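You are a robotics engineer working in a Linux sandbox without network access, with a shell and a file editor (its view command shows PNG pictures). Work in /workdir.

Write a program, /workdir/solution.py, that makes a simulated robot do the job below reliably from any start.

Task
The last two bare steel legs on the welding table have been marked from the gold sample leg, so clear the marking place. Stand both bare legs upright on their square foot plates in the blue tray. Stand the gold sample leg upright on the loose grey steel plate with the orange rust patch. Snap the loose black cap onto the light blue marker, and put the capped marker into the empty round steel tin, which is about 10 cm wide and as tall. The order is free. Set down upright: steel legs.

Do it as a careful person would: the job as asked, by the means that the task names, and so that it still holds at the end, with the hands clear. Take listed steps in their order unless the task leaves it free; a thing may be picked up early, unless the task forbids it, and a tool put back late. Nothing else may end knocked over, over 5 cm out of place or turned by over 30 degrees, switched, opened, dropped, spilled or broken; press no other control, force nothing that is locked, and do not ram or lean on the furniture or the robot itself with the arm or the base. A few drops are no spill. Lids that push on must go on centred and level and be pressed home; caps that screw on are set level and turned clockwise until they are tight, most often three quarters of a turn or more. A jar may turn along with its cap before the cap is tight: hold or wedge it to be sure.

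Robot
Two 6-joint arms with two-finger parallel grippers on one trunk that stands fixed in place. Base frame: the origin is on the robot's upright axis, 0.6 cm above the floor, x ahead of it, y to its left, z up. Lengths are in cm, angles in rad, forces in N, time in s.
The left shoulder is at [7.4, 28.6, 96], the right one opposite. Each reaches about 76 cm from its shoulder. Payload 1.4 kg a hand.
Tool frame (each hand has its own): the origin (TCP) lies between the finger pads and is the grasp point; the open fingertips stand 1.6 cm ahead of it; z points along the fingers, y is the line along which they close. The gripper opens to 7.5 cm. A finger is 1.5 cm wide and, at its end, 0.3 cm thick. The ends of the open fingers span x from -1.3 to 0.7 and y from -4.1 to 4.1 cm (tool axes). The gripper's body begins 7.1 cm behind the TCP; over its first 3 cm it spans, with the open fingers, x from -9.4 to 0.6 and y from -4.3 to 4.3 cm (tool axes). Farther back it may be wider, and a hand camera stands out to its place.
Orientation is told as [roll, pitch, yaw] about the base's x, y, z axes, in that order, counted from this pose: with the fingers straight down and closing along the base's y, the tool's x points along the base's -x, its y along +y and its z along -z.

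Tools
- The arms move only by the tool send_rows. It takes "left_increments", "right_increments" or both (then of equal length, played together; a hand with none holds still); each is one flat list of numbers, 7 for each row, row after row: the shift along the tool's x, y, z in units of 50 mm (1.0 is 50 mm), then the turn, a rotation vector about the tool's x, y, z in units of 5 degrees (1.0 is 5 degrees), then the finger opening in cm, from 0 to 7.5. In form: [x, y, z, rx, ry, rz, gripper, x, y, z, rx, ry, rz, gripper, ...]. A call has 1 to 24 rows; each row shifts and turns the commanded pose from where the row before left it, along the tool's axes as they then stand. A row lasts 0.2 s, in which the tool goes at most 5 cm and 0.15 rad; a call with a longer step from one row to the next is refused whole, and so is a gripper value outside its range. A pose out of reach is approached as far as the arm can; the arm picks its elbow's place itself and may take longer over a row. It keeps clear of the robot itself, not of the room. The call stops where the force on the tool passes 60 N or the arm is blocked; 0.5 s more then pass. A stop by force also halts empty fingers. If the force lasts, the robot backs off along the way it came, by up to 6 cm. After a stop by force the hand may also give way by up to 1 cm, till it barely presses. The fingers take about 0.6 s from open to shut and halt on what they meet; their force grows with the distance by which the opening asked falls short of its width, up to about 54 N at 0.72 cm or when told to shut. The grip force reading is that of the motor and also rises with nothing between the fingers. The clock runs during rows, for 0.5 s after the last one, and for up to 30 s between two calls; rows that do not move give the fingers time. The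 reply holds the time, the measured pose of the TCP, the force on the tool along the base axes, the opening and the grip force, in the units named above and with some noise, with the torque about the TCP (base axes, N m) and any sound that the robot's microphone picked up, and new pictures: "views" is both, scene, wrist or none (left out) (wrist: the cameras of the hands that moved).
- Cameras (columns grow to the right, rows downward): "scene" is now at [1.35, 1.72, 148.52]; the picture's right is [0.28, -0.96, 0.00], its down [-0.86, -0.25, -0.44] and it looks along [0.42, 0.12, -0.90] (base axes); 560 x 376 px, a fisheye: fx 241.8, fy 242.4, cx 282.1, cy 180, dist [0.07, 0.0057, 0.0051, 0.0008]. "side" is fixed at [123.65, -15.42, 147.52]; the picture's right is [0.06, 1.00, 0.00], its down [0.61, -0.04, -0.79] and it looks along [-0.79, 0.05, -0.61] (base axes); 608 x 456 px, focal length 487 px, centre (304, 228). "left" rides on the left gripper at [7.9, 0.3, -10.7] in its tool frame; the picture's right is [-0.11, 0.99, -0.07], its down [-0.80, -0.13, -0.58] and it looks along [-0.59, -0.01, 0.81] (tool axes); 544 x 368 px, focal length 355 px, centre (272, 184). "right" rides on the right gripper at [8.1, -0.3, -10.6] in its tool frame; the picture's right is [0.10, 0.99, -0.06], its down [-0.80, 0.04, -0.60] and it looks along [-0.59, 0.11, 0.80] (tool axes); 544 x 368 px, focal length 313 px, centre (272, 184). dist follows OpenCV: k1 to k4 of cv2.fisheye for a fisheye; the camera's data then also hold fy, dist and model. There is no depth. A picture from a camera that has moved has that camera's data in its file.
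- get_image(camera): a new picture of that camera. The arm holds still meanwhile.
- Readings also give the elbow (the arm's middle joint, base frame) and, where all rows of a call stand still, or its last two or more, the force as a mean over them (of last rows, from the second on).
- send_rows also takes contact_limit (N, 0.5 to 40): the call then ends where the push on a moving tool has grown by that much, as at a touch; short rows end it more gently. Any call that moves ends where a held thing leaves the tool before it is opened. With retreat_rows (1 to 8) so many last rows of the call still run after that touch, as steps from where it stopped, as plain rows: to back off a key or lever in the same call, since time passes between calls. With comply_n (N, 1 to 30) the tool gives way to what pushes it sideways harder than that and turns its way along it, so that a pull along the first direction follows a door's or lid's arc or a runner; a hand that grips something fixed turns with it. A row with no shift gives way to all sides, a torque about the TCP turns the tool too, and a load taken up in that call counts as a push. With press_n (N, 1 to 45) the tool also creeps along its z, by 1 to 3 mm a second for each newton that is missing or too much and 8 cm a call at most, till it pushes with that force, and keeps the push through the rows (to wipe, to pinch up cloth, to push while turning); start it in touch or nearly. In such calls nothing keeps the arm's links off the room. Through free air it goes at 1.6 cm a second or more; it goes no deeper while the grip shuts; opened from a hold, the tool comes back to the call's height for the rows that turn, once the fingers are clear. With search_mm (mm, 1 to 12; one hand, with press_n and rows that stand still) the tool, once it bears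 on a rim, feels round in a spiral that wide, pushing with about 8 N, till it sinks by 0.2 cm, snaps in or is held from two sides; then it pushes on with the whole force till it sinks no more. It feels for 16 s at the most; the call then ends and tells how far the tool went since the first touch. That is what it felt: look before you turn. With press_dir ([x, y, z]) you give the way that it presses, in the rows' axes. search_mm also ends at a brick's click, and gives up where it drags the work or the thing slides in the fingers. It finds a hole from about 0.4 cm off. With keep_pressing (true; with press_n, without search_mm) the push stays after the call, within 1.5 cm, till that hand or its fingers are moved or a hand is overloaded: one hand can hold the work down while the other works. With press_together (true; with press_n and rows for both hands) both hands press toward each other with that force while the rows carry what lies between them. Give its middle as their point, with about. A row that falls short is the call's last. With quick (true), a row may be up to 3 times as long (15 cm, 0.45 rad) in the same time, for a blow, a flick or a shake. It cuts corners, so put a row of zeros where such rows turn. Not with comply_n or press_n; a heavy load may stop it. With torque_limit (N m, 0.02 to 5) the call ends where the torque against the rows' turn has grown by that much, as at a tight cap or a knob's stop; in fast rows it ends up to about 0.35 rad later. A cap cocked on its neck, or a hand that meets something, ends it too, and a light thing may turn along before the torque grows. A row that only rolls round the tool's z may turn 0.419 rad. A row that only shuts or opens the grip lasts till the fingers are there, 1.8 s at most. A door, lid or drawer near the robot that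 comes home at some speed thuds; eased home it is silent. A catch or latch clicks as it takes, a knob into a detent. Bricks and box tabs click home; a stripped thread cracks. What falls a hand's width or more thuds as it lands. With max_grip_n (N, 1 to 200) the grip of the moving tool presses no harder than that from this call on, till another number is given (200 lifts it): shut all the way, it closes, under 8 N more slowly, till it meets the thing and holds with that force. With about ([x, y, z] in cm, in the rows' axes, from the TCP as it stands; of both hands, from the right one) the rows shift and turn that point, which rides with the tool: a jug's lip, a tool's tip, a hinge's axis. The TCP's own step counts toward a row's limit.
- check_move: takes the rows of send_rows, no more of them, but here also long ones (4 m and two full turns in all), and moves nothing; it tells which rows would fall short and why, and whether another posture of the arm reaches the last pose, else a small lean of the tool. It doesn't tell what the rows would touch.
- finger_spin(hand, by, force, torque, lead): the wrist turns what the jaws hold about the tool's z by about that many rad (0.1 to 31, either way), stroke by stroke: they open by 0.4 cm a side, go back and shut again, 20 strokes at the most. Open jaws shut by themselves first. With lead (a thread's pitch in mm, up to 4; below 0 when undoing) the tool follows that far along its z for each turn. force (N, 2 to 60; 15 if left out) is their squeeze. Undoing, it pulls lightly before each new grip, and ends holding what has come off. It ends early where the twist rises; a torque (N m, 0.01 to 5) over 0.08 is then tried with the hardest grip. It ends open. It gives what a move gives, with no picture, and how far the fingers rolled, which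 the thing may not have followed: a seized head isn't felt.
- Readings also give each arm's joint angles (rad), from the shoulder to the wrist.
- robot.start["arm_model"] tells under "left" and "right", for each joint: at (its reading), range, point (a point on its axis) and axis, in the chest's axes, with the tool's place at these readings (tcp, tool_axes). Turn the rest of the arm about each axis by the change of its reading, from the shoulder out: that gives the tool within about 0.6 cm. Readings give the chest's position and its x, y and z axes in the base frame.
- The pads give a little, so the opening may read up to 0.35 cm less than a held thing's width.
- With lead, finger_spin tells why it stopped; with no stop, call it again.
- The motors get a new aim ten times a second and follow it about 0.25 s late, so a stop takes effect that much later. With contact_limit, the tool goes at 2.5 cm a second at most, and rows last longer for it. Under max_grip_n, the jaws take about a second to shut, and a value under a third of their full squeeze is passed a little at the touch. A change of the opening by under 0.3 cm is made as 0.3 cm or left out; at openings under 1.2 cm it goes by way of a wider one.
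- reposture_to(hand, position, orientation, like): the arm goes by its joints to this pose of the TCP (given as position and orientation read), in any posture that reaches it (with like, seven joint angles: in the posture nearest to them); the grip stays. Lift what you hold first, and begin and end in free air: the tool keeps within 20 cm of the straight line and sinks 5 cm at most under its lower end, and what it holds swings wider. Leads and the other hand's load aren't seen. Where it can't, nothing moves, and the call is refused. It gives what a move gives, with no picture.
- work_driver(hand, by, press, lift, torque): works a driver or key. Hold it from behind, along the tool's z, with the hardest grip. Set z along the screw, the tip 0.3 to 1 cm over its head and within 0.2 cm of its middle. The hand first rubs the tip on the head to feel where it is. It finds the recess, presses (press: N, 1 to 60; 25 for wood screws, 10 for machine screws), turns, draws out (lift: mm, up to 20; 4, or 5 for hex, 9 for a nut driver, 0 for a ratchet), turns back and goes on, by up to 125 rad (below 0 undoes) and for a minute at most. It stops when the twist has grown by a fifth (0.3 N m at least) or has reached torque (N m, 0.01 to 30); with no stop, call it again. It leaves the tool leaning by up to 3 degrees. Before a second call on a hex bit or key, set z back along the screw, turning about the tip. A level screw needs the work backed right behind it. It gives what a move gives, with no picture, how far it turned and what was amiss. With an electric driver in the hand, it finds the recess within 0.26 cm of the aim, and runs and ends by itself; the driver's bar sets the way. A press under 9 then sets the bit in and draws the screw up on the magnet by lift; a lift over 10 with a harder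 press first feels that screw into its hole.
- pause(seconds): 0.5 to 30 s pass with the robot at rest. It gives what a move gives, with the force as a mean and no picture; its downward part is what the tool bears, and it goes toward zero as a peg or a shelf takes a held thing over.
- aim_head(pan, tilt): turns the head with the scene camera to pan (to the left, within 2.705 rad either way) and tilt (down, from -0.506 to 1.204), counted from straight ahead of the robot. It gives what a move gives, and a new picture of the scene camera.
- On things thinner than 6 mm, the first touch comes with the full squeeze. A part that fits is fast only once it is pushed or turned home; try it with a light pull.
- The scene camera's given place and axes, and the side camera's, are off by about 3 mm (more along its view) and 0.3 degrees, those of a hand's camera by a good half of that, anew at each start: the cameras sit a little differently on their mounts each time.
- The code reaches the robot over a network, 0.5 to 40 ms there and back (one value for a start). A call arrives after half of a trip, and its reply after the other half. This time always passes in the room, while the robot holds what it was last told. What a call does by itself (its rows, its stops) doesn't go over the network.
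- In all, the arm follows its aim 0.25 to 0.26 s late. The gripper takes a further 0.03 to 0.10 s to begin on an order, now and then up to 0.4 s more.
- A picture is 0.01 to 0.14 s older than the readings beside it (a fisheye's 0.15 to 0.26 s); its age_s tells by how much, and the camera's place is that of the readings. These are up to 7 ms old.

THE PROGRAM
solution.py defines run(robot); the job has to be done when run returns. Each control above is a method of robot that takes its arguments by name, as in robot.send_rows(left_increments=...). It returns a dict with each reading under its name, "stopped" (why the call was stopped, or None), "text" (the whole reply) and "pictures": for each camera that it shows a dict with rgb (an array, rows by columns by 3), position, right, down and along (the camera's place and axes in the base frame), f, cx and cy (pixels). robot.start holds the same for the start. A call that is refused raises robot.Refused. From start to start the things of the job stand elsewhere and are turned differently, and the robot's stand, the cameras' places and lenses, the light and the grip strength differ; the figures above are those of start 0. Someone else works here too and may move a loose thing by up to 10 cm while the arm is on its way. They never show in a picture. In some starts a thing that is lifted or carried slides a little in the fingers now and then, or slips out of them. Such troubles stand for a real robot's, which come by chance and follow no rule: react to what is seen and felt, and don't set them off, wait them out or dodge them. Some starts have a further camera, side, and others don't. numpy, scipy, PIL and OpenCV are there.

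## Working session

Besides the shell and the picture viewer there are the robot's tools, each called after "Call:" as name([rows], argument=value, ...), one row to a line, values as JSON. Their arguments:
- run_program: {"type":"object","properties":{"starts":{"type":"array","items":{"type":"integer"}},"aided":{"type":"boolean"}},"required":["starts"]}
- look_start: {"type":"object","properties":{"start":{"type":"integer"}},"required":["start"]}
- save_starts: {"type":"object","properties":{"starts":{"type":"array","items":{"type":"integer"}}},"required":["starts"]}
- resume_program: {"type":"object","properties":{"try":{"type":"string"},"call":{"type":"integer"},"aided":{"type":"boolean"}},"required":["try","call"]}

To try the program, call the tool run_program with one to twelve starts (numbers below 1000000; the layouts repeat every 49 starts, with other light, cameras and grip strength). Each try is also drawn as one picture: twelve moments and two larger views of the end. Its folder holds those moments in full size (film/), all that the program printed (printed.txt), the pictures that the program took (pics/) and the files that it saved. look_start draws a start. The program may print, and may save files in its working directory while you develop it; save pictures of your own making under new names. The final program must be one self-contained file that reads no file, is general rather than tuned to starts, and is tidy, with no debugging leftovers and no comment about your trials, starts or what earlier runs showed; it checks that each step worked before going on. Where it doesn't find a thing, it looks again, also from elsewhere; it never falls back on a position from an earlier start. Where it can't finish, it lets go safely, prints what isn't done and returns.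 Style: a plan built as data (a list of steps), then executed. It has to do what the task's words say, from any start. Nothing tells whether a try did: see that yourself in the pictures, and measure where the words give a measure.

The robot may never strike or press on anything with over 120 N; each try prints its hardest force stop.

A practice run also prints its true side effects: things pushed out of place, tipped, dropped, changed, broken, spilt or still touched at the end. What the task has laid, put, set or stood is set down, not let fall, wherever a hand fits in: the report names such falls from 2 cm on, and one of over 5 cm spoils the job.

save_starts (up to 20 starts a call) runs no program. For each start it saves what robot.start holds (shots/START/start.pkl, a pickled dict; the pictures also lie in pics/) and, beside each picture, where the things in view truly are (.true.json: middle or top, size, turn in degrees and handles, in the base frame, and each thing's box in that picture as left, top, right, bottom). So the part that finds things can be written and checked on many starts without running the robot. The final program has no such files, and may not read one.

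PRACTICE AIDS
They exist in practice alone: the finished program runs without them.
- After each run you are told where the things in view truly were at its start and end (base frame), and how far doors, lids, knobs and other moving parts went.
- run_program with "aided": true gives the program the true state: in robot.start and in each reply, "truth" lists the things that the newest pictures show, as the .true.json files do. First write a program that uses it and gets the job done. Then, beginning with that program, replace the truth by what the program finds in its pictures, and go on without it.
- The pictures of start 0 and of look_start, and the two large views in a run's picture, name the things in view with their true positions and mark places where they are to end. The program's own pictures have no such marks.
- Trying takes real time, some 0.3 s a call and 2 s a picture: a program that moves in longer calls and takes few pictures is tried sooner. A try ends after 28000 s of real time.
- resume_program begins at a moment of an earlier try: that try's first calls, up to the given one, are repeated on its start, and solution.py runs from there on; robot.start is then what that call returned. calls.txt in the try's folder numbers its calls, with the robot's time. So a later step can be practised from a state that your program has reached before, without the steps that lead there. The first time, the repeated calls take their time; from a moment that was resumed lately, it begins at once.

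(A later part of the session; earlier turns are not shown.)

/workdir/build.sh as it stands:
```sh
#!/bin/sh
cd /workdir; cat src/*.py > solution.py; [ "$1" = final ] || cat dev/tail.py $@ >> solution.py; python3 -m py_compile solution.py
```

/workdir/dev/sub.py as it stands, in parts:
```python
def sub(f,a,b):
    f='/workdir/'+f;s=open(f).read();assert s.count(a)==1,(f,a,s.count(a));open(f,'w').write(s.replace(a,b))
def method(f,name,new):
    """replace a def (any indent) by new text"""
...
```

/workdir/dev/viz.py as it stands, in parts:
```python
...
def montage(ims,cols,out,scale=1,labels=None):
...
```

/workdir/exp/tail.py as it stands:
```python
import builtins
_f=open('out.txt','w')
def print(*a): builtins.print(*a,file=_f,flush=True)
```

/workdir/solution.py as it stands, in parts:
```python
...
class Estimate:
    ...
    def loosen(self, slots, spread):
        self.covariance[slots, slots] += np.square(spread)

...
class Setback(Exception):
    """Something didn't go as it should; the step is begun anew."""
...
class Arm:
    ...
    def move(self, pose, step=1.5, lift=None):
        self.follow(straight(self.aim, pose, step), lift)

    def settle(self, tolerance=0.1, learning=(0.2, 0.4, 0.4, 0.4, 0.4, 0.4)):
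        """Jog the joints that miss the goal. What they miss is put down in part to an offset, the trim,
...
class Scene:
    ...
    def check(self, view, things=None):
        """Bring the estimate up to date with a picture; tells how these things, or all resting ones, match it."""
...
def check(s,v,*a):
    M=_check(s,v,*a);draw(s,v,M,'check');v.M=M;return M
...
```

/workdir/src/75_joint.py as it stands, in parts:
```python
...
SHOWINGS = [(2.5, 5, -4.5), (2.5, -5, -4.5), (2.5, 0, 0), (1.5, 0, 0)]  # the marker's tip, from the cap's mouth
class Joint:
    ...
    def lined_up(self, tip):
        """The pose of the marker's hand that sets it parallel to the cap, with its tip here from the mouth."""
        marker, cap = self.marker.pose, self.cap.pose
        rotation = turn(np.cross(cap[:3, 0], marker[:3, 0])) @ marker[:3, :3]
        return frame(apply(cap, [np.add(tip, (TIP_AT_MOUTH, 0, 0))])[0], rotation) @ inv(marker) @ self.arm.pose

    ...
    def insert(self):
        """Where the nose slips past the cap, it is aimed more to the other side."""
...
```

```bash
cd /workdir && export OPENBLAS_NUM_THREADS=1; python3 - <<'E'
exec(open('dev/sub.py').read())
method('src/75_joint.py','line_up','''
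    def sees_marker(self, camera):
        """Fit marker and cap to a new picture. If the marker doesn't fit, it is sought more widely."""
        scene, pair = self.scene, [self.marker, self.cap]
        view = scene.view(camera, pair)
        scene.check(view)
        match = scene.check(view, pair)[self.marker]
        if match.shown and not match.good:
            scene.estimate.loosen(self.marker.slots, (0.4, 0.4, 0.4, 0, 0.02, 0.02))
            match = scene.check(view, pair)[self.marker]
        return match.good

    def line_up(self):
        """Show the marker to the cameras on both sides of the cap and before it."""
        seen = []
        for tip in SHOWINGS:
            self.arm.move(self.lined_up(tip), 0.6)
            self.arm.settle(0.2)
            seen += map(self.sees_marker, ("scene", self.cap.holder.side))
        if sum(seen) < 3 or not any(seen[-2:]):
            raise Setback("the marker isn't seen before the cap")
''')
E
for k in 0 1; do python3 dev/t_lineup.py $k "[(0,.4),(.25,.4),(0,.6)]" > tmp/o$k.txt 2>&1 & done; wait; cat tmp/o0.txt tmp/o1.txt | grep -v "^030 359" | awk '/^0/{a+=$4;b+=$7;c+=$10;n++; if($4>.45||$7>.45||$10>.45)print} END{print a/n,b/n,c/n}'; ./build.sh final; python3 dev/lint.py; awk 'length>120' solution.py
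```

```text
028 332 x+++/4 0.50 | ++++/4 0.46 | +x++/4 0.08
030 360 xx../4 0.54 | x+../4 0.10 | x+../4 0.18
034 275 .+++/4 0.50 | .+++/4 0.43 | .+++/4 0.50
0.221143 0.217429 0.211143
unused def run
blank runs [] trailing 0
```

```bash
cd /workdir && ./build.sh final && python3 dev/lint.py; wc solution.py; ls runs | tail -5; cat dev/c.sh
```

```text
unused def run
blank runs [] trailing 0
  2211  12292 106927 solution.py
034_start328
034_start334
034_start341
034_start404
034_start411
for d in /workdir/runs/$1_start*; do echo == ${d##*_}; grep "SLIDE\|FOLLOWS False\|PRINT\|STOP\|SHORT\|Error" $d/out.txt | grep -v ": dry\|check\|seek\|locate\|> " | sed 's/  */ /g; s/snap the cap onto the marker//; s/put the capped marker into the tin/STOW/; s/TRUE //; s/ [0-9]*\]/]/; s/est-true/e/; s/stand the //' | cut -c1-120; done
```

Call:
run_program(starts=[412,413,414,415,416,417,418,419,420,421,422,423])

```text
start 412: the program ran to its end; ended at 853 s after 379 calls; force stops 0; side effects: none; picture: runs/035_start412/film.png
truly, at the start (base frame, cm): fresh steel leg middle [51.8, -24.6, 81.5], turned -40.0 degrees; blue steel tray top [65.1, 7.2, 72.8], turned -91.0 degrees; marked steel leg middle [53.0, 37.8, 81.5], turned -118.0 degrees; gold sample leg middle [76.7, -24.0, 81.5], turned 141.0 degrees; rusty plate middle [32.3, -24.2, 72.8], turned 110.0 degrees; marker middle [41.1, -9.4, 73.2], turned -78.0 degrees; quench tin middle [37.2, 23.9, 77.6], turned -153.0 degrees; marker cap middle [32.7, 0.1, 73.3], turned -83.0 degrees; tape scrap middle [52.9, -62.0, 72.7], its own corners [[51.0, -60.9, 72.6], [52.6, -64.1, 73.1], [54.7, -63.0, 73.1], [53.2, -59.9, 72.6]], 100% lying open
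truly, at the end (base frame, cm): fresh steel leg middle [65.5, 1.5, 81.9], turned -1.0 degrees; blue steel tray top [65.1, 7.2, 72.8], turned -91.0 degrees; marked steel leg middle [62.1, 13.3, 81.9], turned -91.0 degrees; gold sample leg middle [31.9, -24.5, 82.0], turned -160.0 degrees; rusty plate middle [32.3, -24.2, 72.8], turned 110.0 degrees; marker middle [38.6, 24.5, 79.3], turned -165.0 degrees; quench tin middle [37.2, 23.9, 77.6], turned -153.0 degrees
truly, parts that move: drill switch turns from 0 (shut) to 90 (open) degrees: 0 at the start, 0 to 0 on the way, 0 at the end; drill chuck turns from 0 (shut) to 360 (open) degrees: 0 at the start, 0 to 0 on the way, 0 at the end; drill feed lever turns from 0 (shut) to 150 (open) degrees: -0 at the start, -0 to -0 on the way, -0 at the end; torch trigger slides from 0 (shut) to 5 (open) mm: -0 at the start, -0 to -0 on the way, -0 at the end
All steps are done.

start 413: the program ran to its end; ended at 868 s after 370 calls; force stops 0; side effects: none; picture: runs/035_start413/film.png
truly, at the start (base frame, cm): fresh steel leg middle [45.2, -29.1, 79.9], turned -122.0 degrees; blue steel tray top [63.8, -3.2, 71.2], turned 79.0 degrees; marked steel leg middle [49.5, 24.6, 79.9], turned -58.0 degrees; gold sample leg middle [59.3, -33.8, 79.9], turned 140.0 degrees; rusty plate middle [26.0, -29.3, 71.3], turned -146.0 degrees; marker middle [35.1, -10.4, 71.6], turned -103.0 degrees; quench tin middle [28.2, 16.9, 76.0], turned 102.0 degrees; marker cap middle [27.7, -3.3, 71.7], turned -95.0 degrees; tape scrap middle [34.8, -68.2, 71.2], its own corners [[33.2, -66.8, 71.0], [34.1, -70.2, 71.5], [36.4, -69.6, 71.5], [35.5, -66.2, 71.0]], 100% lying open; slotted angle iron middle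 [52.0, -71.9, 72.2], turned -24.0 degrees
truly, at the end (base frame, cm): fresh steel leg middle [63.2, -9.3, 80.3], turned -102.0 degrees; blue steel tray top [63.8, -3.2, 71.2], turned 79.0 degrees; marked steel leg middle [62.4, 2.6, 80.3], turned -100.0 degrees; gold sample leg middle [25.5, -29.5, 80.4], turned 123.0 degrees; rusty plate middle [26.0, -29.3, 71.3], turned -146.0 degrees; marker middle [27.8, 16.7, 76.7], turned -179.0 degrees; quench tin middle [28.2, 16.9, 76.0], turned 102.0 degrees
truly, parts that move: drill switch turns from 0 (shut) to 90 (open) degrees: 0 at the start, 0 to 0 on the way, 0 at the end; drill chuck turns from 0 (shut) to 360 (open) degrees: 0 at the start, 0 to 0 on the way, 0 at the end; drill quill slides from 0 (shut) to 53 (open) mm: -0 at the start, -0 to -0 on the way, -0 at the end; torch trigger slides from 0 (shut) to 5 (open) mm: -0 at the start, -0 to -0 on the way, -0 at the end
All steps are done.

start 414: the program ran to its end; ended at 1015 s after 415 calls; force stops 0; side effects: none; picture: runs/035_start414/film.png
truly, at the start (base frame, cm): fresh steel leg middle [52.7, -29.8, 80.8], turned -21.0 degrees; blue steel tray top [68.7, 9.9, 72.2], turned -10.0 degrees; marked steel leg middle [59.7, 43.9, 80.8], turned 31.0 degrees; gold sample leg middle [68.1, -26.3, 80.8], turned 45.0 degrees; rusty plate middle [34.2, -26.3, 72.2], turned 152.0 degrees; marker middle [42.8, -8.1, 72.6], turned -115.0 degrees; quench tin middle [38.6, 18.4, 76.9], turned 84.0 degrees; marker cap middle [35.2, 2.8, 72.6], turned -96.0 degrees; tape scrap middle [41.1, -62.2, 72.1], its own corners [[39.5, -60.8, 71.9], [40.3, -64.2, 72.4], [42.6, -63.6, 72.4], [41.8, -60.2, 71.9]], 100% lying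 open; slotted angle iron middle [52.9, -67.2, 73.1], turned -59.0 degrees
truly, at the end (base frame, cm): fresh steel leg middle [62.7, 7.8, 81.2], turned -10.0 degrees; blue steel tray top [68.7, 9.9, 72.2], turned -10.0 degrees; marked steel leg middle [75.2, 11.5, 81.2], turned -10.0 degrees; gold sample leg middle [34.1, -26.4, 81.3], turned 152.0 degrees; rusty plate middle [34.2, -26.3, 72.2], turned 152.0 degrees; marker middle [38.5, 17.5, 78.6], turned -58.0 degrees; quench tin middle [38.6, 18.4, 76.9], turned 84.0 degrees
truly, parts that move: torch trigger slides from 0 (shut) to 5 (open) mm: -0 at the start, -0 to -0 on the way, -0 at the end; drill chuck turns from 0 (shut) to 360 (open) degrees: 0 at the start, 0 to 0 on the way, 0 at the end; drill switch turns from 0 (shut) to 90 (open) degrees: 0 at the start, 0 to 0 on the way, 0 at the end; drill quill slides from 0 (shut) to 53 (open) mm: -0 at the start, -0 to -0 on the way, -0 at the end
All steps are done.

start 415: the program ran to its end; ended at 870 s after 390 calls; force stops 0; side effects: none; picture: runs/035_start415/film.png
truly, at the start (base frame, cm): fresh steel leg middle [56.0, -19.5, 81.5], turned -28.0 degrees; blue steel tray top [68.7, 5.6, 72.9], turned -86.0 degrees; marked steel leg middle [46.0, 36.6, 81.5], turned -118.0 degrees; gold sample leg middle [76.8, -27.2, 81.5], turned -122.0 degrees; rusty plate middle [32.7, -17.2, 72.9], turned -6.0 degrees; marker middle [40.6, -3.5, 73.3], turned -83.0 degrees; quench tin middle [40.8, 16.7, 77.6], turned 83.0 degrees; marker cap middle [33.0, 4.2, 73.4], turned -86.0 degrees; tape scrap middle [50.4, -58.8, 72.8], its own corners [[48.6, -57.6, 72.7], [50.0, -60.8, 73.1], [52.2, -59.9, 73.1], [50.8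, -56.6, 72.7]], 100% lying open
truly, at the end (base frame, cm): fresh steel leg middle [69.7, -0.3, 81.9], turned 5.0 degrees; blue steel tray top [68.7, 5.6, 72.9], turned -86.0 degrees; marked steel leg middle [65.6, 11.2, 81.9], turned -85.0 degrees; gold sample leg middle [32.7, -17.2, 82.0], turned -6.0 degrees; rusty plate middle [32.7, -17.2, 72.9], turned -6.0 degrees; marker middle [40.4, 15.4, 79.3], turned -34.0 degrees; quench tin middle [40.9, 16.3, 77.6], turned 84.0 degrees
truly, parts that move: drill switch turns from 0 (shut) to 90 (open) degrees: 0 at the start, 0 to 0 on the way, 0 at the end; torch trigger slides from 0 (shut) to 5 (open) mm: -0 at the start, -0 to -0 on the way, -0 at the end; drill chuck turns from 0 (shut) to 360 (open) degrees: 0 at the start, 0 to 0 on the way, 0 at the end; drill quill slides from 0 (shut) to 53 (open) mm: -0 at the start, -0 to -0 on the way, -0 at the end
stand the gold leg on the rusty plate: the gold leg isn't seen in its place
All steps are done.

start 416: the program ran to its end; ended at 767 s after 366 calls; force stops 0; side effects: none; picture: runs/035_start416/film.png
truly, at the start (base frame, cm): fresh steel leg middle [61.5, -29.8, 81.4], turned 81.0 degrees; blue steel tray top [65.3, -5.8, 72.8], turned 0.0 degrees; marked steel leg middle [47.7, 29.1, 81.4], turned -160.0 degrees; gold sample leg middle [81.1, -37.2, 81.4], turned -114.0 degrees; rusty plate middle [25.5, -24.6, 72.8], turned -141.0 degrees; marker middle [41.6, -12.2, 73.2], turned -93.0 degrees; quench tin middle [26.8, 10.3, 77.5], turned 159.0 degrees; marker cap middle [32.9, -5.7, 73.2], turned -87.0 degrees; tape scrap middle [49.2, -68.9, 72.7], its own corners [[47.4, -67.7, 72.5], [48.8, -71.0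, 73.0], [51.0, -70.1, 73.0], [49.6, -66.8, 72.5]], 100% lying open
truly, at the end (base frame, cm): fresh steel leg middle [71.0, -8.8, 81.8], turned 90.0 degrees; blue steel tray top [65.3, -5.8, 72.8], turned 0.0 degrees; marked steel leg middle [59.7, -5.6, 81.8], turned -89.0 degrees; gold sample leg middle [25.4, -24.8, 81.9], turned 39.0 degrees; rusty plate middle [25.5, -24.6, 72.8], turned -141.0 degrees; marker middle [27.0, 9.2, 79.2], turned -121.0 degrees; quench tin middle [26.8, 10.3, 77.5], turned 159.0 degrees
truly, parts that move: drill switch turns from 0 (shut) to 90 (open) degrees: 0 at the start, 0 to 0 on the way, 0 at the end; drill chuck turns from 0 (shut) to 360 (open) degrees: 0 at the start, 0 to 0 on the way, 0 at the end; drill feed lever turns from 0 (shut) to 150 (open) degrees: -0 at the start, -0 to -0 on the way, -0 at the end; torch trigger slides from 0 (shut) to 5 (open) mm: -0 at the start, -0 to -0 on the way, -0 at the end; drill quill slides from 0 (shut) to 53 (open) mm: -0 at the start, -0 to -0 on the way, -0 at the end
All steps are done.

start 417: the program ran to its end; ended at 915 s after 390 calls; force stops 0; side effects: none; picture: runs/035_start417/film.png
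truly, at the start (base frame, cm): fresh steel leg middle [48.7, -28.4, 80.9], turned 28.0 degrees; blue steel tray top [67.6, 6.4, 72.3], turned 174.0 degrees; marked steel leg middle [46.5, 30.3, 80.9], turned 19.0 degrees; gold sample leg middle [67.1, -21.5, 80.9], turned 67.0 degrees; rusty plate middle [22.7, -22.3, 72.3], turned -102.0 degrees; marker middle [36.3, -8.0, 72.7], turned -87.0 degrees; quench tin middle [38.2, 18.3, 77.0], turned -125.0 degrees; marker cap middle [30.3, -1.2, 72.7], turned -91.0 degrees; tape scrap middle [42.3, -65.4, 72.2], its own corners [[40.6, -64.1, 72.1], [41.8, -67.4, 72.5], [44.0, -66.6, 72.5], [42.9, -63.3, 72.1]], 100% lying open
truly, at the end (base frame, cm): fresh steel leg middle [73.5, 2.9, 81.3], turned 9.0 degrees; blue steel tray top [67.6, 6.4, 72.3], turned 174.0 degrees; marked steel leg middle [62.0, 7.2, 81.3], turned -6.0 degrees; gold sample leg middle [22.7, -22.1, 81.4], turned 169.0 degrees; rusty plate middle [22.7, -22.3, 72.3], turned -102.0 degrees; marker middle [39.5, 16.3, 79.3], turned -79.0 degrees; quench tin middle [38.5, 18.2, 77.0], turned -125.0 degrees
truly, parts that move: drill switch turns from 0 (shut) to 90 (open) degrees: 0 at the start, 0 to 0 on the way, 0 at the end; drill chuck turns from 0 (shut) to 360 (open) degrees: 0 at the start, 0 to 0 on the way, 0 at the end; torch trigger slides from 0 (shut) to 5 (open) mm: -0 at the start, -0 to -0 on the way, -0 at the end; drill quill slides from 0 (shut) to 53 (open) mm: -0 at the start, -0 to -0 on the way, -0 at the end
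All steps are done.

start 418: the program ran to its end; ended at 854 s after 391 calls; force stops 0; side effects: none; picture: runs/035_start418/film.png
truly, at the start (base frame, cm): fresh steel leg middle [55.5, -17.5, 81.4], turned -138.0 degrees; blue steel tray top [64.9, 11.5, 72.7], turned 81.0 degrees; marked steel leg middle [45.3, 39.5, 81.4], turned -121.0 degrees; gold sample leg middle [81.1, -19.1, 81.4], turned -2.0 degrees; rusty plate middle [28.3, -14.9, 72.7], turned -71.0 degrees; marker middle [41.2, 0.6, 73.1], turned -92.0 degrees; quench tin middle [23.2, 21.3, 77.5], turned 97.0 degrees; marker cap middle [33.0, 5.1, 73.2], turned -84.0 degrees; tape scrap middle [52.7, -57.1, 72.6], its own corners [[50.8, -56.0, 72.5], [52.4, -59.2, 72.9], [54.6, -58.2, 72.9], [53.0, -55.0, 72.5]], 100% lying open
truly, at the end (base frame, cm): fresh steel leg middle [67.1, 4.8, 81.8], turned -99.0 degrees; blue steel tray top [64.9, 11.5, 72.7], turned 81.0 degrees; marked steel leg middle [63.1, 17.7, 81.8], turned -99.0 degrees; gold sample leg middle [28.3, -14.8, 81.9], turned 108.0 degrees; rusty plate middle [28.3, -14.9, 72.7], turned -71.0 degrees; marker middle [22.9, 20.4, 79.1], turned -74.0 degrees; quench tin middle [23.2, 21.3, 77.5], turned 97.0 degrees
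truly, parts that move: drill switch turns from 0 (shut) to 90 (open) degrees: 0 at the start, 0 to 0 on the way, 0 at the end; torch trigger slides from 0 (shut) to 5 (open) mm: -0 at the start, -0 to -0 on the way, -0 at the end; drill chuck turns from 0 (shut) to 360 (open) degrees: 0 at the start, 0 to 0 on the way, 0 at the end; drill feed lever turns from 0 (shut) to 150 (open) degrees: -0 at the start, -0 to -0 on the way, -0 at the end; drill quill slides from 0 (shut) to 53 (open) mm: -0 at the start, -0 to -0 on the way, -0 at the end
stand the gold leg on the rusty plate: stopped in row 5 (right hand): the held thing left the tool; the commanded pose is now the measured one
All steps are done.

start 419: the program ran to its end; ended at 1140 s after 474 calls; force stops 0; side effects: none; picture: runs/035_start419/film.png
truly, at the start (base frame, cm): fresh steel leg middle [3.7, -67.6, 81.9], turned -66.0 degrees; blue steel tray top [26.7, -77.3, 73.2], turned -82.0 degrees; marked steel leg middle [65.6, -57.0, 81.9], turned 48.0 degrees; gold sample leg middle [4.8, -89.0, 81.9], turned -1.0 degrees; rusty plate middle [5.1, -46.6, 73.2], turned -173.0 degrees; marker middle [18.4, -50.4, 73.6], turned -158.0 degrees; quench tin middle [51.7, -32.2, 78.0], turned 61.0 degrees; marker cap middle [25.7, -42.6, 73.7], turned -176.0 degrees; blue steel tray middle [26.7, -77.3, 75.0], turned -82.0 degrees
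truly, at the end (base frame, cm): fresh steel leg middle [22.6, -72.4, 82.3], turned -81.0 degrees; blue steel tray top [26.7, -77.3, 73.2], turned -82.0 degrees; marked steel leg middle [30.1, -83.2, 82.3], turned 8.0 degrees; gold sample leg middle [3.6, -46.4, 82.4], turned 6.0 degrees; rusty plate middle [5.1, -46.6, 73.2], turned -173.0 degrees; marker middle [51.4, -32.2, 78.6], turned 171.0 degrees; quench tin middle [51.7, -32.3, 78.0], turned 61.0 degrees; tape scrap middle [-37.2, -60.0, 73.1], its own corners [[-36.1, -58.2, 73.0], [-39.3, -59.6, 73.4], [-38.3, -61.8, 73.4], [-35.1, -60.4, 73.0]], 100% lying open
truly, parts that move: drill chuck turns from 0 (shut) to 360 (open) degrees: 0 at the start, 0 to 0 on the way, 0 at the end; drill switch turns from 0 (shut) to 90 (open) degrees: 0 at the start, 0 to 0 on the way, 0 at the end; drill quill slides from 0 (shut) to 53 (open) mm: -0 at the start, -0 to -0 on the way, -0 at the end; drill feed lever turns from 0 (shut) to 150 (open) degrees: -0 at the start, -0 to -0 on the way, -0 at the end
snap the cap onto the marker: a pose was out of reach
All steps are done.

start 420: the program ran to its end; ended at 887 s after 385 calls; force stops 0; side effects: none; picture: runs/035_start420/film.png
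truly, at the start (base frame, cm): fresh steel leg middle [58.9, -28.1, 80.3], turned -55.0 degrees; blue steel tray top [73.1, 12.2, 71.6], turned 5.0 degrees; marked steel leg middle [45.0, 32.3, 80.3], turned 127.0 degrees; gold sample leg middle [79.4, -18.6, 80.3], turned 85.0 degrees; rusty plate middle [42.3, -25.9, 71.7], turned 178.0 degrees; marker middle [48.4, -3.0, 72.0], turned -107.0 degrees; quench tin middle [29.6, 15.1, 76.4], turned -120.0 degrees; marker cap middle [39.2, 2.6, 72.1], turned -88.0 degrees; tape scrap middle [54.5, -60.9, 71.6], its own corners [[52.7, -59.7, 71.4], [54.0, -62.9, 71.9], [56.3, -62.0, 71.9], [54.9, -58.8, 71.4]], 100% lying open
truly, at the end (base frame, cm): fresh steel leg middle [79.6, 13.0, 80.7], turned 5.0 degrees; blue steel tray top [73.1, 12.2, 71.6], turned 5.0 degrees; marked steel leg middle [67.8, 10.8, 80.7], turned -175.0 degrees; gold sample leg middle [42.3, -25.9, 80.8], turned 88.0 degrees; rusty plate middle [42.3, -25.9, 71.7], turned 178.0 degrees; marker middle [29.4, 13.3, 78.5], turned -71.0 degrees; quench tin middle [29.6, 15.1, 76.4], turned -120.0 degrees
truly, parts that move: torch trigger slides from 0 (shut) to 5 (open) mm: -0 at the start, -0 to -0 on the way, -0 at the end; drill switch turns from 0 (shut) to 90 (open) degrees: 0 at the start, 0 to 0 on the way, 0 at the end; drill chuck turns from 0 (shut) to 360 (open) degrees: 0 at the start, 0 to 0 on the way, 0 at the end
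stand the gold leg on the rusty plate: a pose was out of reach
stand the gold leg on the rusty plate: a pose was out of reach
All steps are done.

start 421: the program ran to its end; ended at 879 s after 401 calls; force stops 0; side effects: none; picture: runs/035_start421/film.png
truly, at the start (base frame, cm): fresh steel leg middle [55.5, -31.6, 80.2], turned 89.0 degrees; blue steel tray top [65.8, 1.7, 71.5], turned -98.0 degrees; marked steel leg middle [44.3, 30.8, 80.2], turned 71.0 degrees; gold sample leg middle [75.3, -32.6, 80.2], turned -48.0 degrees; rusty plate middle [30.2, -22.4, 71.5], turned -74.0 degrees; marker middle [46.2, -13.1, 71.9], turned -94.0 degrees; quench tin middle [31.8, 13.5, 76.3], turned 148.0 degrees; marker cap middle [37.4, -6.9, 72.0], turned -84.0 degrees
truly, at the end (base frame, cm): fresh steel leg middle [61.9, -3.7, 80.6], turned 82.0 degrees; blue steel tray top [65.8, 1.7, 71.5], turned -98.0 degrees; marked steel leg middle [64.1, 7.8, 80.6], turned -8.0 degrees; gold sample leg middle [30.1, -22.4, 80.7], turned -74.0 degrees; rusty plate middle [30.2, -22.4, 71.5], turned -74.0 degrees; marker middle [32.1, 13.2, 76.9], turned 167.0 degrees; quench tin middle [32.1, 13.4, 76.3], turned 148.0 degrees
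truly, parts that move: drill switch turns from 0 (shut) to 90 (open) degrees: 0 at the start, 0 to 0 on the way, 0 at the end; drill chuck turns from 0 (shut) to 360 (open) degrees: 0 at the start, 0 to 0 on the way, 0 at the end; drill feed lever turns from 0 (shut) to 150 (open) degrees: -0 at the start, -0 to -0 on the way, -0 at the end; torch trigger slides from 0 (shut) to 5 (open) mm: -0 at the start, -0 to -0 on the way, -0 at the end
snap the cap onto the marker: the marker has moved
All steps are done.

start 422: the program ran to its end; ended at 865 s after 381 calls; force stops 0; side effects: none; picture: runs/035_start422/film.png
truly, at the start (base frame, cm): fresh steel leg middle [57.1, -26.6, 81.2], turned -93.0 degrees; blue steel tray top [68.8, 1.2, 72.6], turned -87.0 degrees; marked steel leg middle [52.9, 27.2, 81.2], turned -45.0 degrees; gold sample leg middle [72.9, -25.3, 81.2], turned 126.0 degrees; rusty plate middle [37.4, -26.6, 72.6], turned 10.0 degrees; marker middle [44.9, -7.1, 73.0], turned -72.0 degrees; quench tin middle [29.8, 9.1, 77.3], turned -71.0 degrees; marker cap middle [34.6, -1.9, 73.0], turned -83.0 degrees
truly, at the end (base frame, cm): fresh steel leg middle [69.3, -4.8, 81.6], turned -87.0 degrees; blue steel tray top [68.8, 1.2, 72.6], turned -87.0 degrees; marked steel leg middle [66.0, 6.5, 81.6], turned -86.0 degrees; gold sample leg middle [37.5, -26.6, 81.7], turned 100.0 degrees; rusty plate middle [37.4, -26.6, 72.6], turned 10.0 degrees; marker middle [30.1, 9.0, 79.0], turned -88.0 degrees; quench tin middle [30.3, 9.9, 77.3], turned -70.0 degrees
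truly, parts that move: drill switch turns from 0 (shut) to 90 (open) degrees: 0 at the start, 0 to 0 on the way, 0 at the end; drill chuck turns from 0 (shut) to 360 (open) degrees: 0 at the start, 0 to 0 on the way, 0 at the end; drill quill slides from 0 (shut) to 53 (open) mm: -0 at the start, -0 to -0 on the way, -0 at the end; drill feed lever turns from 0 (shut) to 150 (open) degrees: -0 at the start, -0 to -0 on the way, -0 at the end; torch trigger slides from 0 (shut) to 5 (open) mm: -0 at the start, -0 to -0 on the way, -0 at the end
stand the gold leg on the rusty plate: the gold leg slid or caught on something
All steps are done.

start 423: the program ran to its end; ended at 788 s after 356 calls; force stops 0; side effects: none; picture: runs/035_start423/film.png
truly, at the start (base frame, cm): fresh steel leg middle [53.8, -29.2, 81.3], turned -100.0 degrees; blue steel tray top [69.6, -2.4, 72.7], turned 125.0 degrees; marked steel leg middle [50.7, 33.4, 81.3], turned -132.0 degrees; gold sample leg middle [71.8, -34.6, 81.3], turned -126.0 degrees; rusty plate middle [31.6, -19.2, 72.7], turned -96.0 degrees; marker middle [43.7, -6.8, 73.1], turned -108.0 degrees; quench tin middle [27.2, 18.8, 77.4], turned 18.0 degrees; marker cap middle [37.4, 1.8, 73.1], turned -91.0 degrees; tape scrap middle [49.5, -62.4, 72.6], its own corners [[47.8, -61.1, 72.4], [48.9, -64.4, 72.9], [51.2, -63.7, 72.9], [50.1, -60.3, 72.4]], 100% lying open
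truly, at the end (base frame, cm): fresh steel leg middle [70.9, -9.5, 81.7], turned -54.0 degrees; blue steel tray top [69.6, -2.4, 72.7], turned 125.0 degrees; marked steel leg middle [63.6, 0.6, 81.7], turned -144.0 degrees; gold sample leg middle [31.3, -19.5, 81.8], turned -96.0 degrees; rusty plate middle [31.7, -19.2, 72.7], turned -96.0 degrees; marker middle [27.6, 17.5, 79.1], turned -83.0 degrees; quench tin middle [27.3, 18.4, 77.4], turned 18.0 degrees
truly, parts that move: torch trigger slides from 0 (shut) to 5 (open) mm: -0 at the start, -0 to -0 on the way, -0 at the end; drill chuck turns from 0 (shut) to 360 (open) degrees: 0 at the start, 0 to 0 on the way, 0 at the end; drill switch turns from 0 (shut) to 90 (open) degrees: 0 at the start, 0 to 0 on the way, 0 at the end; drill feed lever turns from 0 (shut) to 150 (open) degrees: -0 at the start, -0 to -0 on the way, -0 at the end
stand the first bare leg in the tray: stopped in row 5 (left hand): the held thing left the tool; the commanded pose is now the measured one
All steps are done.
```

```bash
cd /workdir && ls runs/035_start412 runs/035_start412/film && ls runs/035_start412/pics | tail -12 && cat dev/viz.py && cat runs/035_start412/printed.txt && tail -30 runs/035_start412/calls.txt | cut -c1-160
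```

```text
runs/035_start412:
calls.txt
film
film.png
pics
printed.txt
solution.py

runs/035_start412/film:
00_0s.png
01_43s.png
02_83s.png
03_112s.png
04_176s.png
05_253s.png
06_356s.png
07_481s.png
08_589s.png
09_665s.png
10_754s.png
11_853s.png
409_left.json
409_left.png
411_left.json
411_left.png
413_left.json
413_left.png
415_left.json
415_left.png
421_right.json
421_right.png
423_right.json
423_right.png
import cv2,numpy as np,glob,sys
def montage(ims,cols,out,scale=1,labels=None):
    h=max(i.shape[0] for i in ims);w=max(i.shape[1] for i in ims)
    rows=(len(ims)+cols-1)//cols
    M=np.zeros((rows*h,cols*w,3),np.uint8)
    for k,i in enumerate(ims):
        if i.ndim==2: i=cv2.cvtColor(i,cv2.COLOR_GRAY2BGR)
        y,x=k//cols*h,k%cols*w
        M[y:y+i.shape[0],x:x+i.shape[1]]=i
    if scale!=1: M=cv2.resize(M,None,fx=scale,fy=scale,interpolation=cv2.INTER_AREA if scale<1 else cv2.INTER_CUBIC)
    if labels:
        for k,l in enumerate(labels):
            p=(int(k%cols*w*scale)+3,int(k//cols*h*scale)+13)
            cv2.putText(M,str(l),p,0,.45,(0,0,0),3);cv2.putText(M,str(l),p,0,.45,(0,255,255),1)
    cv2.imwrite(out,M,[cv2.IMWRITE_JPEG_QUALITY,93])
if __name__=='__main__':
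    fs=sys.argv[3:]
    montage([cv2.imread(f) for f in fs],int(sys.argv[1]),'/workdir/tmp/m.jpg',float(sys.argv[2]),[f.split('/')[-1][:-4] for f in fs])
All steps are done.
350 772.6 s send_rows
351 772.6 s get_image
352 775.9 s send_rows
353 775.9 s get_image
354 781.9 s send_rows
355 781.9 s get_image
356 785.1 s send_rows
357 785.1 s get_image
358 792.5 s send_rows
359 797.9 s send_rows
360 801.4 s send_rows
361 806.8 s send_rows
362 812.1 s send_rows
363 813.3 s send_rows
364 813.3 s get_image
365 816.5 s send_rows
366 816.5 s get_image
367 822.2 s send_rows
368 822.3 s get_image
369 824.4 s send_rows
370 824.4 s get_image
371 830.2 s send_rows
372 834.7 s send_rows
373 840.1 s send_rows
374 842.0 s send_rows
375 842.0 s get_image
376 844.9 s send_rows
377 845.0 s get_image
378 851.3 s send_rows
379 853.4 s send_rows
```

View /workdir/runs/035_start421/film.png

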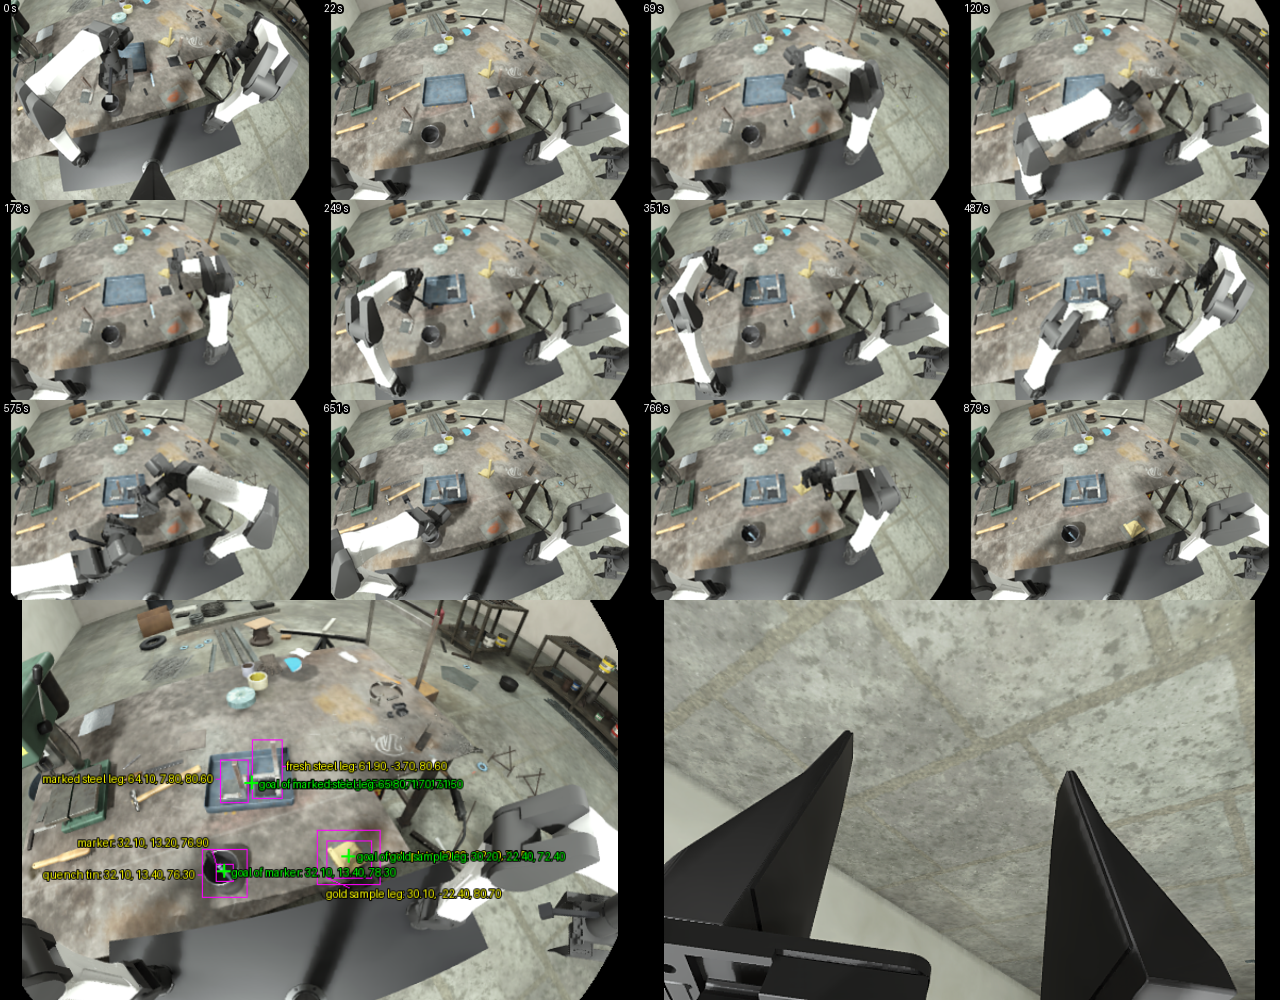

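```bash
cd /workdir && cat src/75_joint.py
```

```text
# ---------------------------------------------------------------- putting the cap on

TIP_AT_MOUTH = MARKER_HALF + CAP_HALF
NOSE_IN = SEATED + 1.2
SHOWINGS = [(2.5, 5, -4.5), (2.5, -5, -4.5), (2.5, 0, 0), (1.5, 0, 0)]  # the marker's tip, from the cap's mouth


class Joint:
    """Marker and cap, each in one hand and facing each other."""

    def __init__(self, scene, marker, cap):
        self.scene, self.marker, self.cap, self.arm = scene, marker, cap, marker.holder

    @property
    def distance(self):
        return dot(self.cap.place - self.marker.place, self.marker.pose[:3, 0])

    @property
    def offset(self):
        """How far the marker's nose lies beside the cap's axis."""
        return apply(inv(self.cap.pose) @ self.marker.pose, [(SHOULDER + 1, 0, 0)])[0] * (0, 1, 1)

    @property
    def snapped(self):
        """Whether the cap has been heard to snap on, and not to pop off since."""
        sounds = self.scene.link.sounds
        return sounds.rfind("snap") > sounds.rfind("pop")

    def lined_up(self, tip):
        """The pose of the marker's hand that sets it parallel to the cap, with its tip here from the mouth."""
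        marker, cap = self.marker.pose, self.cap.pose
        rotation = turn(np.cross(cap[:3, 0], marker[:3, 0])) @ marker[:3, :3]
        return frame(apply(cap, [np.add(tip, (TIP_AT_MOUTH, 0, 0))])[0], rotation) @ inv(marker) @ self.arm.pose

    def sees_marker(self, camera):
        """Fit marker and cap to a new picture. If the marker doesn't fit, it is sought more widely."""
        scene, pair = self.scene, [self.marker, self.cap]
        view = scene.view(camera, pair)
        scene.check(view)
        match = scene.check(view, pair)[self.marker]
        if match.shown and not match.good:
            scene.estimate.loosen(self.marker.slots, (0.4, 0.4, 0.4, 0, 0.02, 0.02))
            match = scene.check(view, pair)[self.marker]
        return match.good

    def line_up(self):
        """Show the marker to the cameras on both sides of the cap and before it."""
        seen = []
        for tip in SHOWINGS:
            self.arm.move(self.lined_up(tip), 0.6)
            self.arm.settle(0.2)
            seen += map(self.sees_marker, ("scene", self.cap.holder.side))
        if sum(seen) < 3 or not any(seen[-2:]):
            raise Setback("the marker isn't seen before the cap")

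    def enter(self, aside):
        """Push the nose lightly into the cap, this far off its middle; tells whether it went in.
        Where it catches on the rim, the push is eased and the nose wagged."""
        for distance in (1.6, 1.0, 0.5):
            self.arm.move(self.lined_up(aside + (distance, 0, 0)), 0.3)
            self.arm.settle(0.15 * distance, [0.4] * 4)
        home, axes = self.lined_up(aside + (SEATED - TIP_AT_MOUTH - 1.3, 0, 0)), self.cap.pose[:3, :3]
        self.arm.move(home, 0.3)
        phase = np.linspace(0, 2 * np.pi, 21)
        for angle in 1.2 * np.arange(8):
            if self.distance < NOSE_IN:
                break
            ease = np.minimum(4 * np.sin(phase / 2), 1) * (self.distance - SEATED + 0.7)
            swing = np.outer(np.sin(phase), (np.cos(angle), np.sin(angle))) * (0.9 + 0.04 * angle)
            self.arm.follow(shifted(home, np.c_[ease, swing] @ axes.T))
        return SEATED - 0.7 < self.distance < NOSE_IN and self.cap_follows()

    def cap_follows(self):
        """Whether the cap goes along when the nose is led farther off its axis."""
        before, home = self.offset, self.arm.aim
        self.arm.move(shifted(home, 1.8 * self.cap.pose[:3, :3] @ unit(before)), 0.3)
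        parted = norm(self.offset - before)
        self.arm.move(home, 0.3)
        return max(parted, norm(before)) < 0.9

    def insert(self):
        """Where the nose slips past the cap, it is aimed more to the other side."""
        aside = np.zeros(3)
        for _ in range(4):
            if self.enter(aside):
                return
            aside = 0.6 * aside - 0.22 * unit(self.offset)
        raise Setback("the marker's nose didn't find into the cap")

    def squeeze(self, force, rocking=0.0):
        """Have both hands push toward each other with this force, while the marker rocks round the joint."""
        count, other = int(abs(force - self.arm.lift) + 300 * rocking) + 3, self.cap.holder
        forces, phase = np.linspace((self.arm.lift, 0), (force, np.pi), count).T
        bearing = 3 * phase + force
        tilts = rocking * np.sin(phase)[:, None] * np.c_[0 * phase, np.cos(bearing), np.sin(bearing)]
        pivot = self.marker.local @ flat(SHOULDER + 1, 0, 0, 0)
        rocked = self.arm.angles_for(self.arm.aim @ pivot @ frame(np.zeros(3), turn(tilts)) @ inv(pivot))
        self.scene.link.drive({self.arm: self.arm.commands(rocked, forces),
                               other: other.commands([other.goal] * count, forces)})
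        self.arm.lift = other.lift = force

    def press(self):
        """Press till the cap snaps on, and try it with a light pull."""
        hardest = HARDEST_PRESS
        for thing in (self.marker, self.cap):
            arm = thing.holder
            arm.goal, arm.lift_point, arm.lift_way = arm.angles, thing.local[:3, 3], thing.pose[:3, 0]
            hardest = min(hardest, MOST_GIVE / abs(arm.give(arm.goal)).max())
        for force in np.minimum(np.arange(2.5, hardest + 7.5, 2.5), hardest):
            self.squeeze(force, 0.04 * (force > 14))
            if self.snapped or self.distance < SEATED - 0.8 - 0.05 * force:
                break
        self.squeeze(0)
        before = self.distance
        self.squeeze(-2)
        holds = self.distance < before + 0.7
        self.squeeze(0)
        if not (holds and self.snapped):
            raise Setback("the cap didn't snap on")

    def make(self):
        self.line_up()
        self.scene.link.sounds = ""
        drawn_back = self.lined_up((3, 0, 0))
        try:
            self.insert()
            self.press()
        except Setback:
            self.unload()
            self.arm.move(drawn_back, 0.5)
            raise
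        self.unload()

    def unload(self):
        for thing in (self.marker, self.cap):
            thing.holder.unload()
```

```bash
cd /workdir && cat src/80_job.py
```

```text
# ---------------------------------------------------------------- the job

THINGS = {"blue tray": TRAY, "marker": MARKER, "gold leg": GOLD_LEG, "first bare leg": BARE_LEG,
          "second bare leg": BARE_LEG, "tin": TIN, "cap": CAP, "rusty plate": PLATE}
TRIES, ROUNDS = 5, 4


class Job(Worker):
    def __init__(self, robot):
        super().__init__(robot, THINGS)
        self.tray, self.marker, self.gold, *self.bare, self.tin, self.cap, self.plate = self.scene.things.values()

    def surveyed(self):
        return self.planner.ground is not None

    def within(self, leg, support):
        """Whether the leg is thought to stand on the support."""
        if not (leg.known and support.known) or leg.holder:
            return False
        corners = apply(inv(support.pose) @ leg.pose, FOOT_CORNERS)
        return bool((abs(corners[:, :2]) < ((15.8, 12.8) if support is self.tray else (9.2, 7.2))).all())

    def stands_on(self, leg, support):
        """Whether a close look shows the leg upright on the support."""
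        if self.within(leg, support):
            for thing in (support, leg) if support is self.tray else (leg, support):
                self.locate(thing)
        return self.within(leg, support)

    def stand(self, leg, support):
        def goals():
            if support is self.plate:
                return self.planner.on_plate(leg, support)
            other, = (other for other in self.bare if other is not leg)
            if not other.known or self.within(other, support):
                return self.planner.in_tray(leg, support)
            return self.planner.sharing_tray(leg, support, other)

        self.bring(leg, goals, support)

    def capped(self):
        return self.marker.kind is CAPPED_MARKER

    def cap_marker(self):
        """Join marker and cap between the two hands; the hand that gets to the tin better keeps them."""
        marker, cap, planner = self.marker, self.cap, self.planner
        self.fetch([marker, cap], lambda: planner.capping(marker, cap))
        self.park()
        with_marker, with_cap = planner.meeting(marker, cap)
        self.travel(cap.holder, with_cap)
        self.travel(marker.holder, shifted(with_marker, -6 * (with_marker @ marker.local)[:3, 0]))
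        Joint(self.scene, marker, cap).make()
        grasps = {marker.holder: inv(marker.local), cap.holder: CAP_ON_MARKER @ inv(cap.local)}
        cap.lose()
        marker.kind = CAPPED_MARKER
        goals = planner.in_tin(self.tin)
        keeper, other = sorted(grasps, key=lambda arm: planner.strain(arm, marker, grasps[arm][None], goals).min())
        marker.held_by(keeper, grasps[keeper])
        other.fingers(5)
        other.move(other.aim @ DRAWN_OFF)

    def in_tin(self):
        """Whether the capped marker, being nowhere else, shows in the tin."""
        if not self.capped() or self.marker.known:
            return False
        self.locate(self.tin)
        shunned = []
        for _ in range(3):
            view = self.scene.view(self.look_at(self.tin.place, shunned).side)
            self.scene.check(view)
            if view.light_blue_in(self.scene.relative(view, self.tin, self.scene.estimate.mean)) > 1.1:
                return True
            shunned.append(view.told_pose[:3, 3])
        return False

    def stow_marker(self):
        self.bring(self.marker, lambda: self.planner.in_tin(self.tin), self.tin)
        self.marker.lose()


@dataclass
class Step:
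    name: str
    do: object
    done: object
    arguments: tuple = ()
    needs: object = None


def plan(job):
    first, second = job.bare
    return [Step("stand the first bare leg in the tray", job.stand, job.stands_on, (first, job.tray)),
            Step("stand the second bare leg in the tray", job.stand, job.stands_on, (second, job.tray)),
            Step("snap the cap onto the marker", job.cap_marker, job.capped),
            Step("put the capped marker into the tin", job.stow_marker, job.in_tin, needs=job.capped),
            Step("stand the gold leg on the rusty plate", job.stand, job.stands_on, (job.gold, job.plate))]


def work_at(job, step):
    """Try a step till it is seen to be done; tells how many tries that took, or None."""
    if step.needs and not step.needs():
        return None
    for tries in range(TRIES + 1):
        try:
            job.recover()
            if step.done(*step.arguments):
                return tries
            if tries == TRIES - 2:
                job.recalibrate()
            if tries < TRIES:
                step.do(*step.arguments)
        except Setback as setback:
            print(f"{step.name}: {setback}")
    return None


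def run(robot):
    """Go through the plan till one whole round finds nothing more that it can do."""
    job = Job(robot)
    steps = plan(job)
    tries = [None] * len(steps)
    if work_at(job, Step("find the things", job.survey, job.surveyed)):
        for _ in range(ROUNDS):
            tries = [work_at(job, step) for step in steps]
            if not any(tries):
                break
    job.withdraw()
    undone = [step.name for step, count in zip(steps, tries) if count is None]
    print("Not done: " + "; ".join(undone) if undone else "All steps are done.")
```

```bash
cd /workdir && cat runs/035_start412/pics/423_right.json; cat > tmp/tins.py <<'E'
import json,glob,cv2,numpy as np,sys
sys.path.insert(0,'dev')
from viz import montage
T={412:(37.2,23.9,77.6),413:(28.2,16.9,76),414:(38.6,18.4,76.9),415:(40.9,16.3,77.6),416:(26.8,10.3,77.5),417:(38.5,18.2,77),418:(23.2,21.3,77.5),419:(51.7,-32.3,78),420:(29.6,15.1,76.4),421:(32.1,13.4,76.3),422:(30.3,9.9,77.3),423:(27.3,18.4,77.4)}
def crops(run,T):
    ims=[];labels=[]
    for s,p in T.items():
        got=[]
        for f in sorted(glob.glob(f'runs/{run}_start{s}/pics/*.json')):
            if 'scene' in f or 'side' in f: continue
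            j=json.load(open(f))
            j=j.get('camera',j) if isinstance(j.get('camera',None),dict) else j
            d=np.array(p)-np.array(j['position'])
            z=d@j['along']
            if z<5: continue
            u=j['cx']+j['f']*(d@j['right'])/z; v=j['cy']+j['f']*(d@j['down'])/z
            if abs(u-272)<110 and 50<v<230 and z<45: got.append((f,u,v,j['f']*9/z))
        f,u,v,r=got[-1]
        im=cv2.imread(f[:-5]+'.png')
        c=cv2.getRectSubPix(im,(int(2*r),int(2*r)),(u,v))
        c=cv2.resize(c,(280,280),interpolation=cv2.INTER_CUBIC)
        c=(255*(c/255.)**0.65).astype(np.uint8)
        ims.append(c);labels.append(f'{s} {f.split("/")[-1][:-5]}')
    montage(ims,4,'tmp/m.jpg',1,labels)
if __name__=='__main__': crops('035',T)
E
python3 tmp/tins.py
```

```text
{"position": [33.37, -22.09, 108.14], "right": [0.9831, -0.1815, -0.0246], "down": [-0.1658, -0.939, 0.3013], "along": [-0.0778, -0.2921, -0.9532], "f": 310.5, "cx": 272.0, "cy": 184.0, "age_s": 0.04}
```

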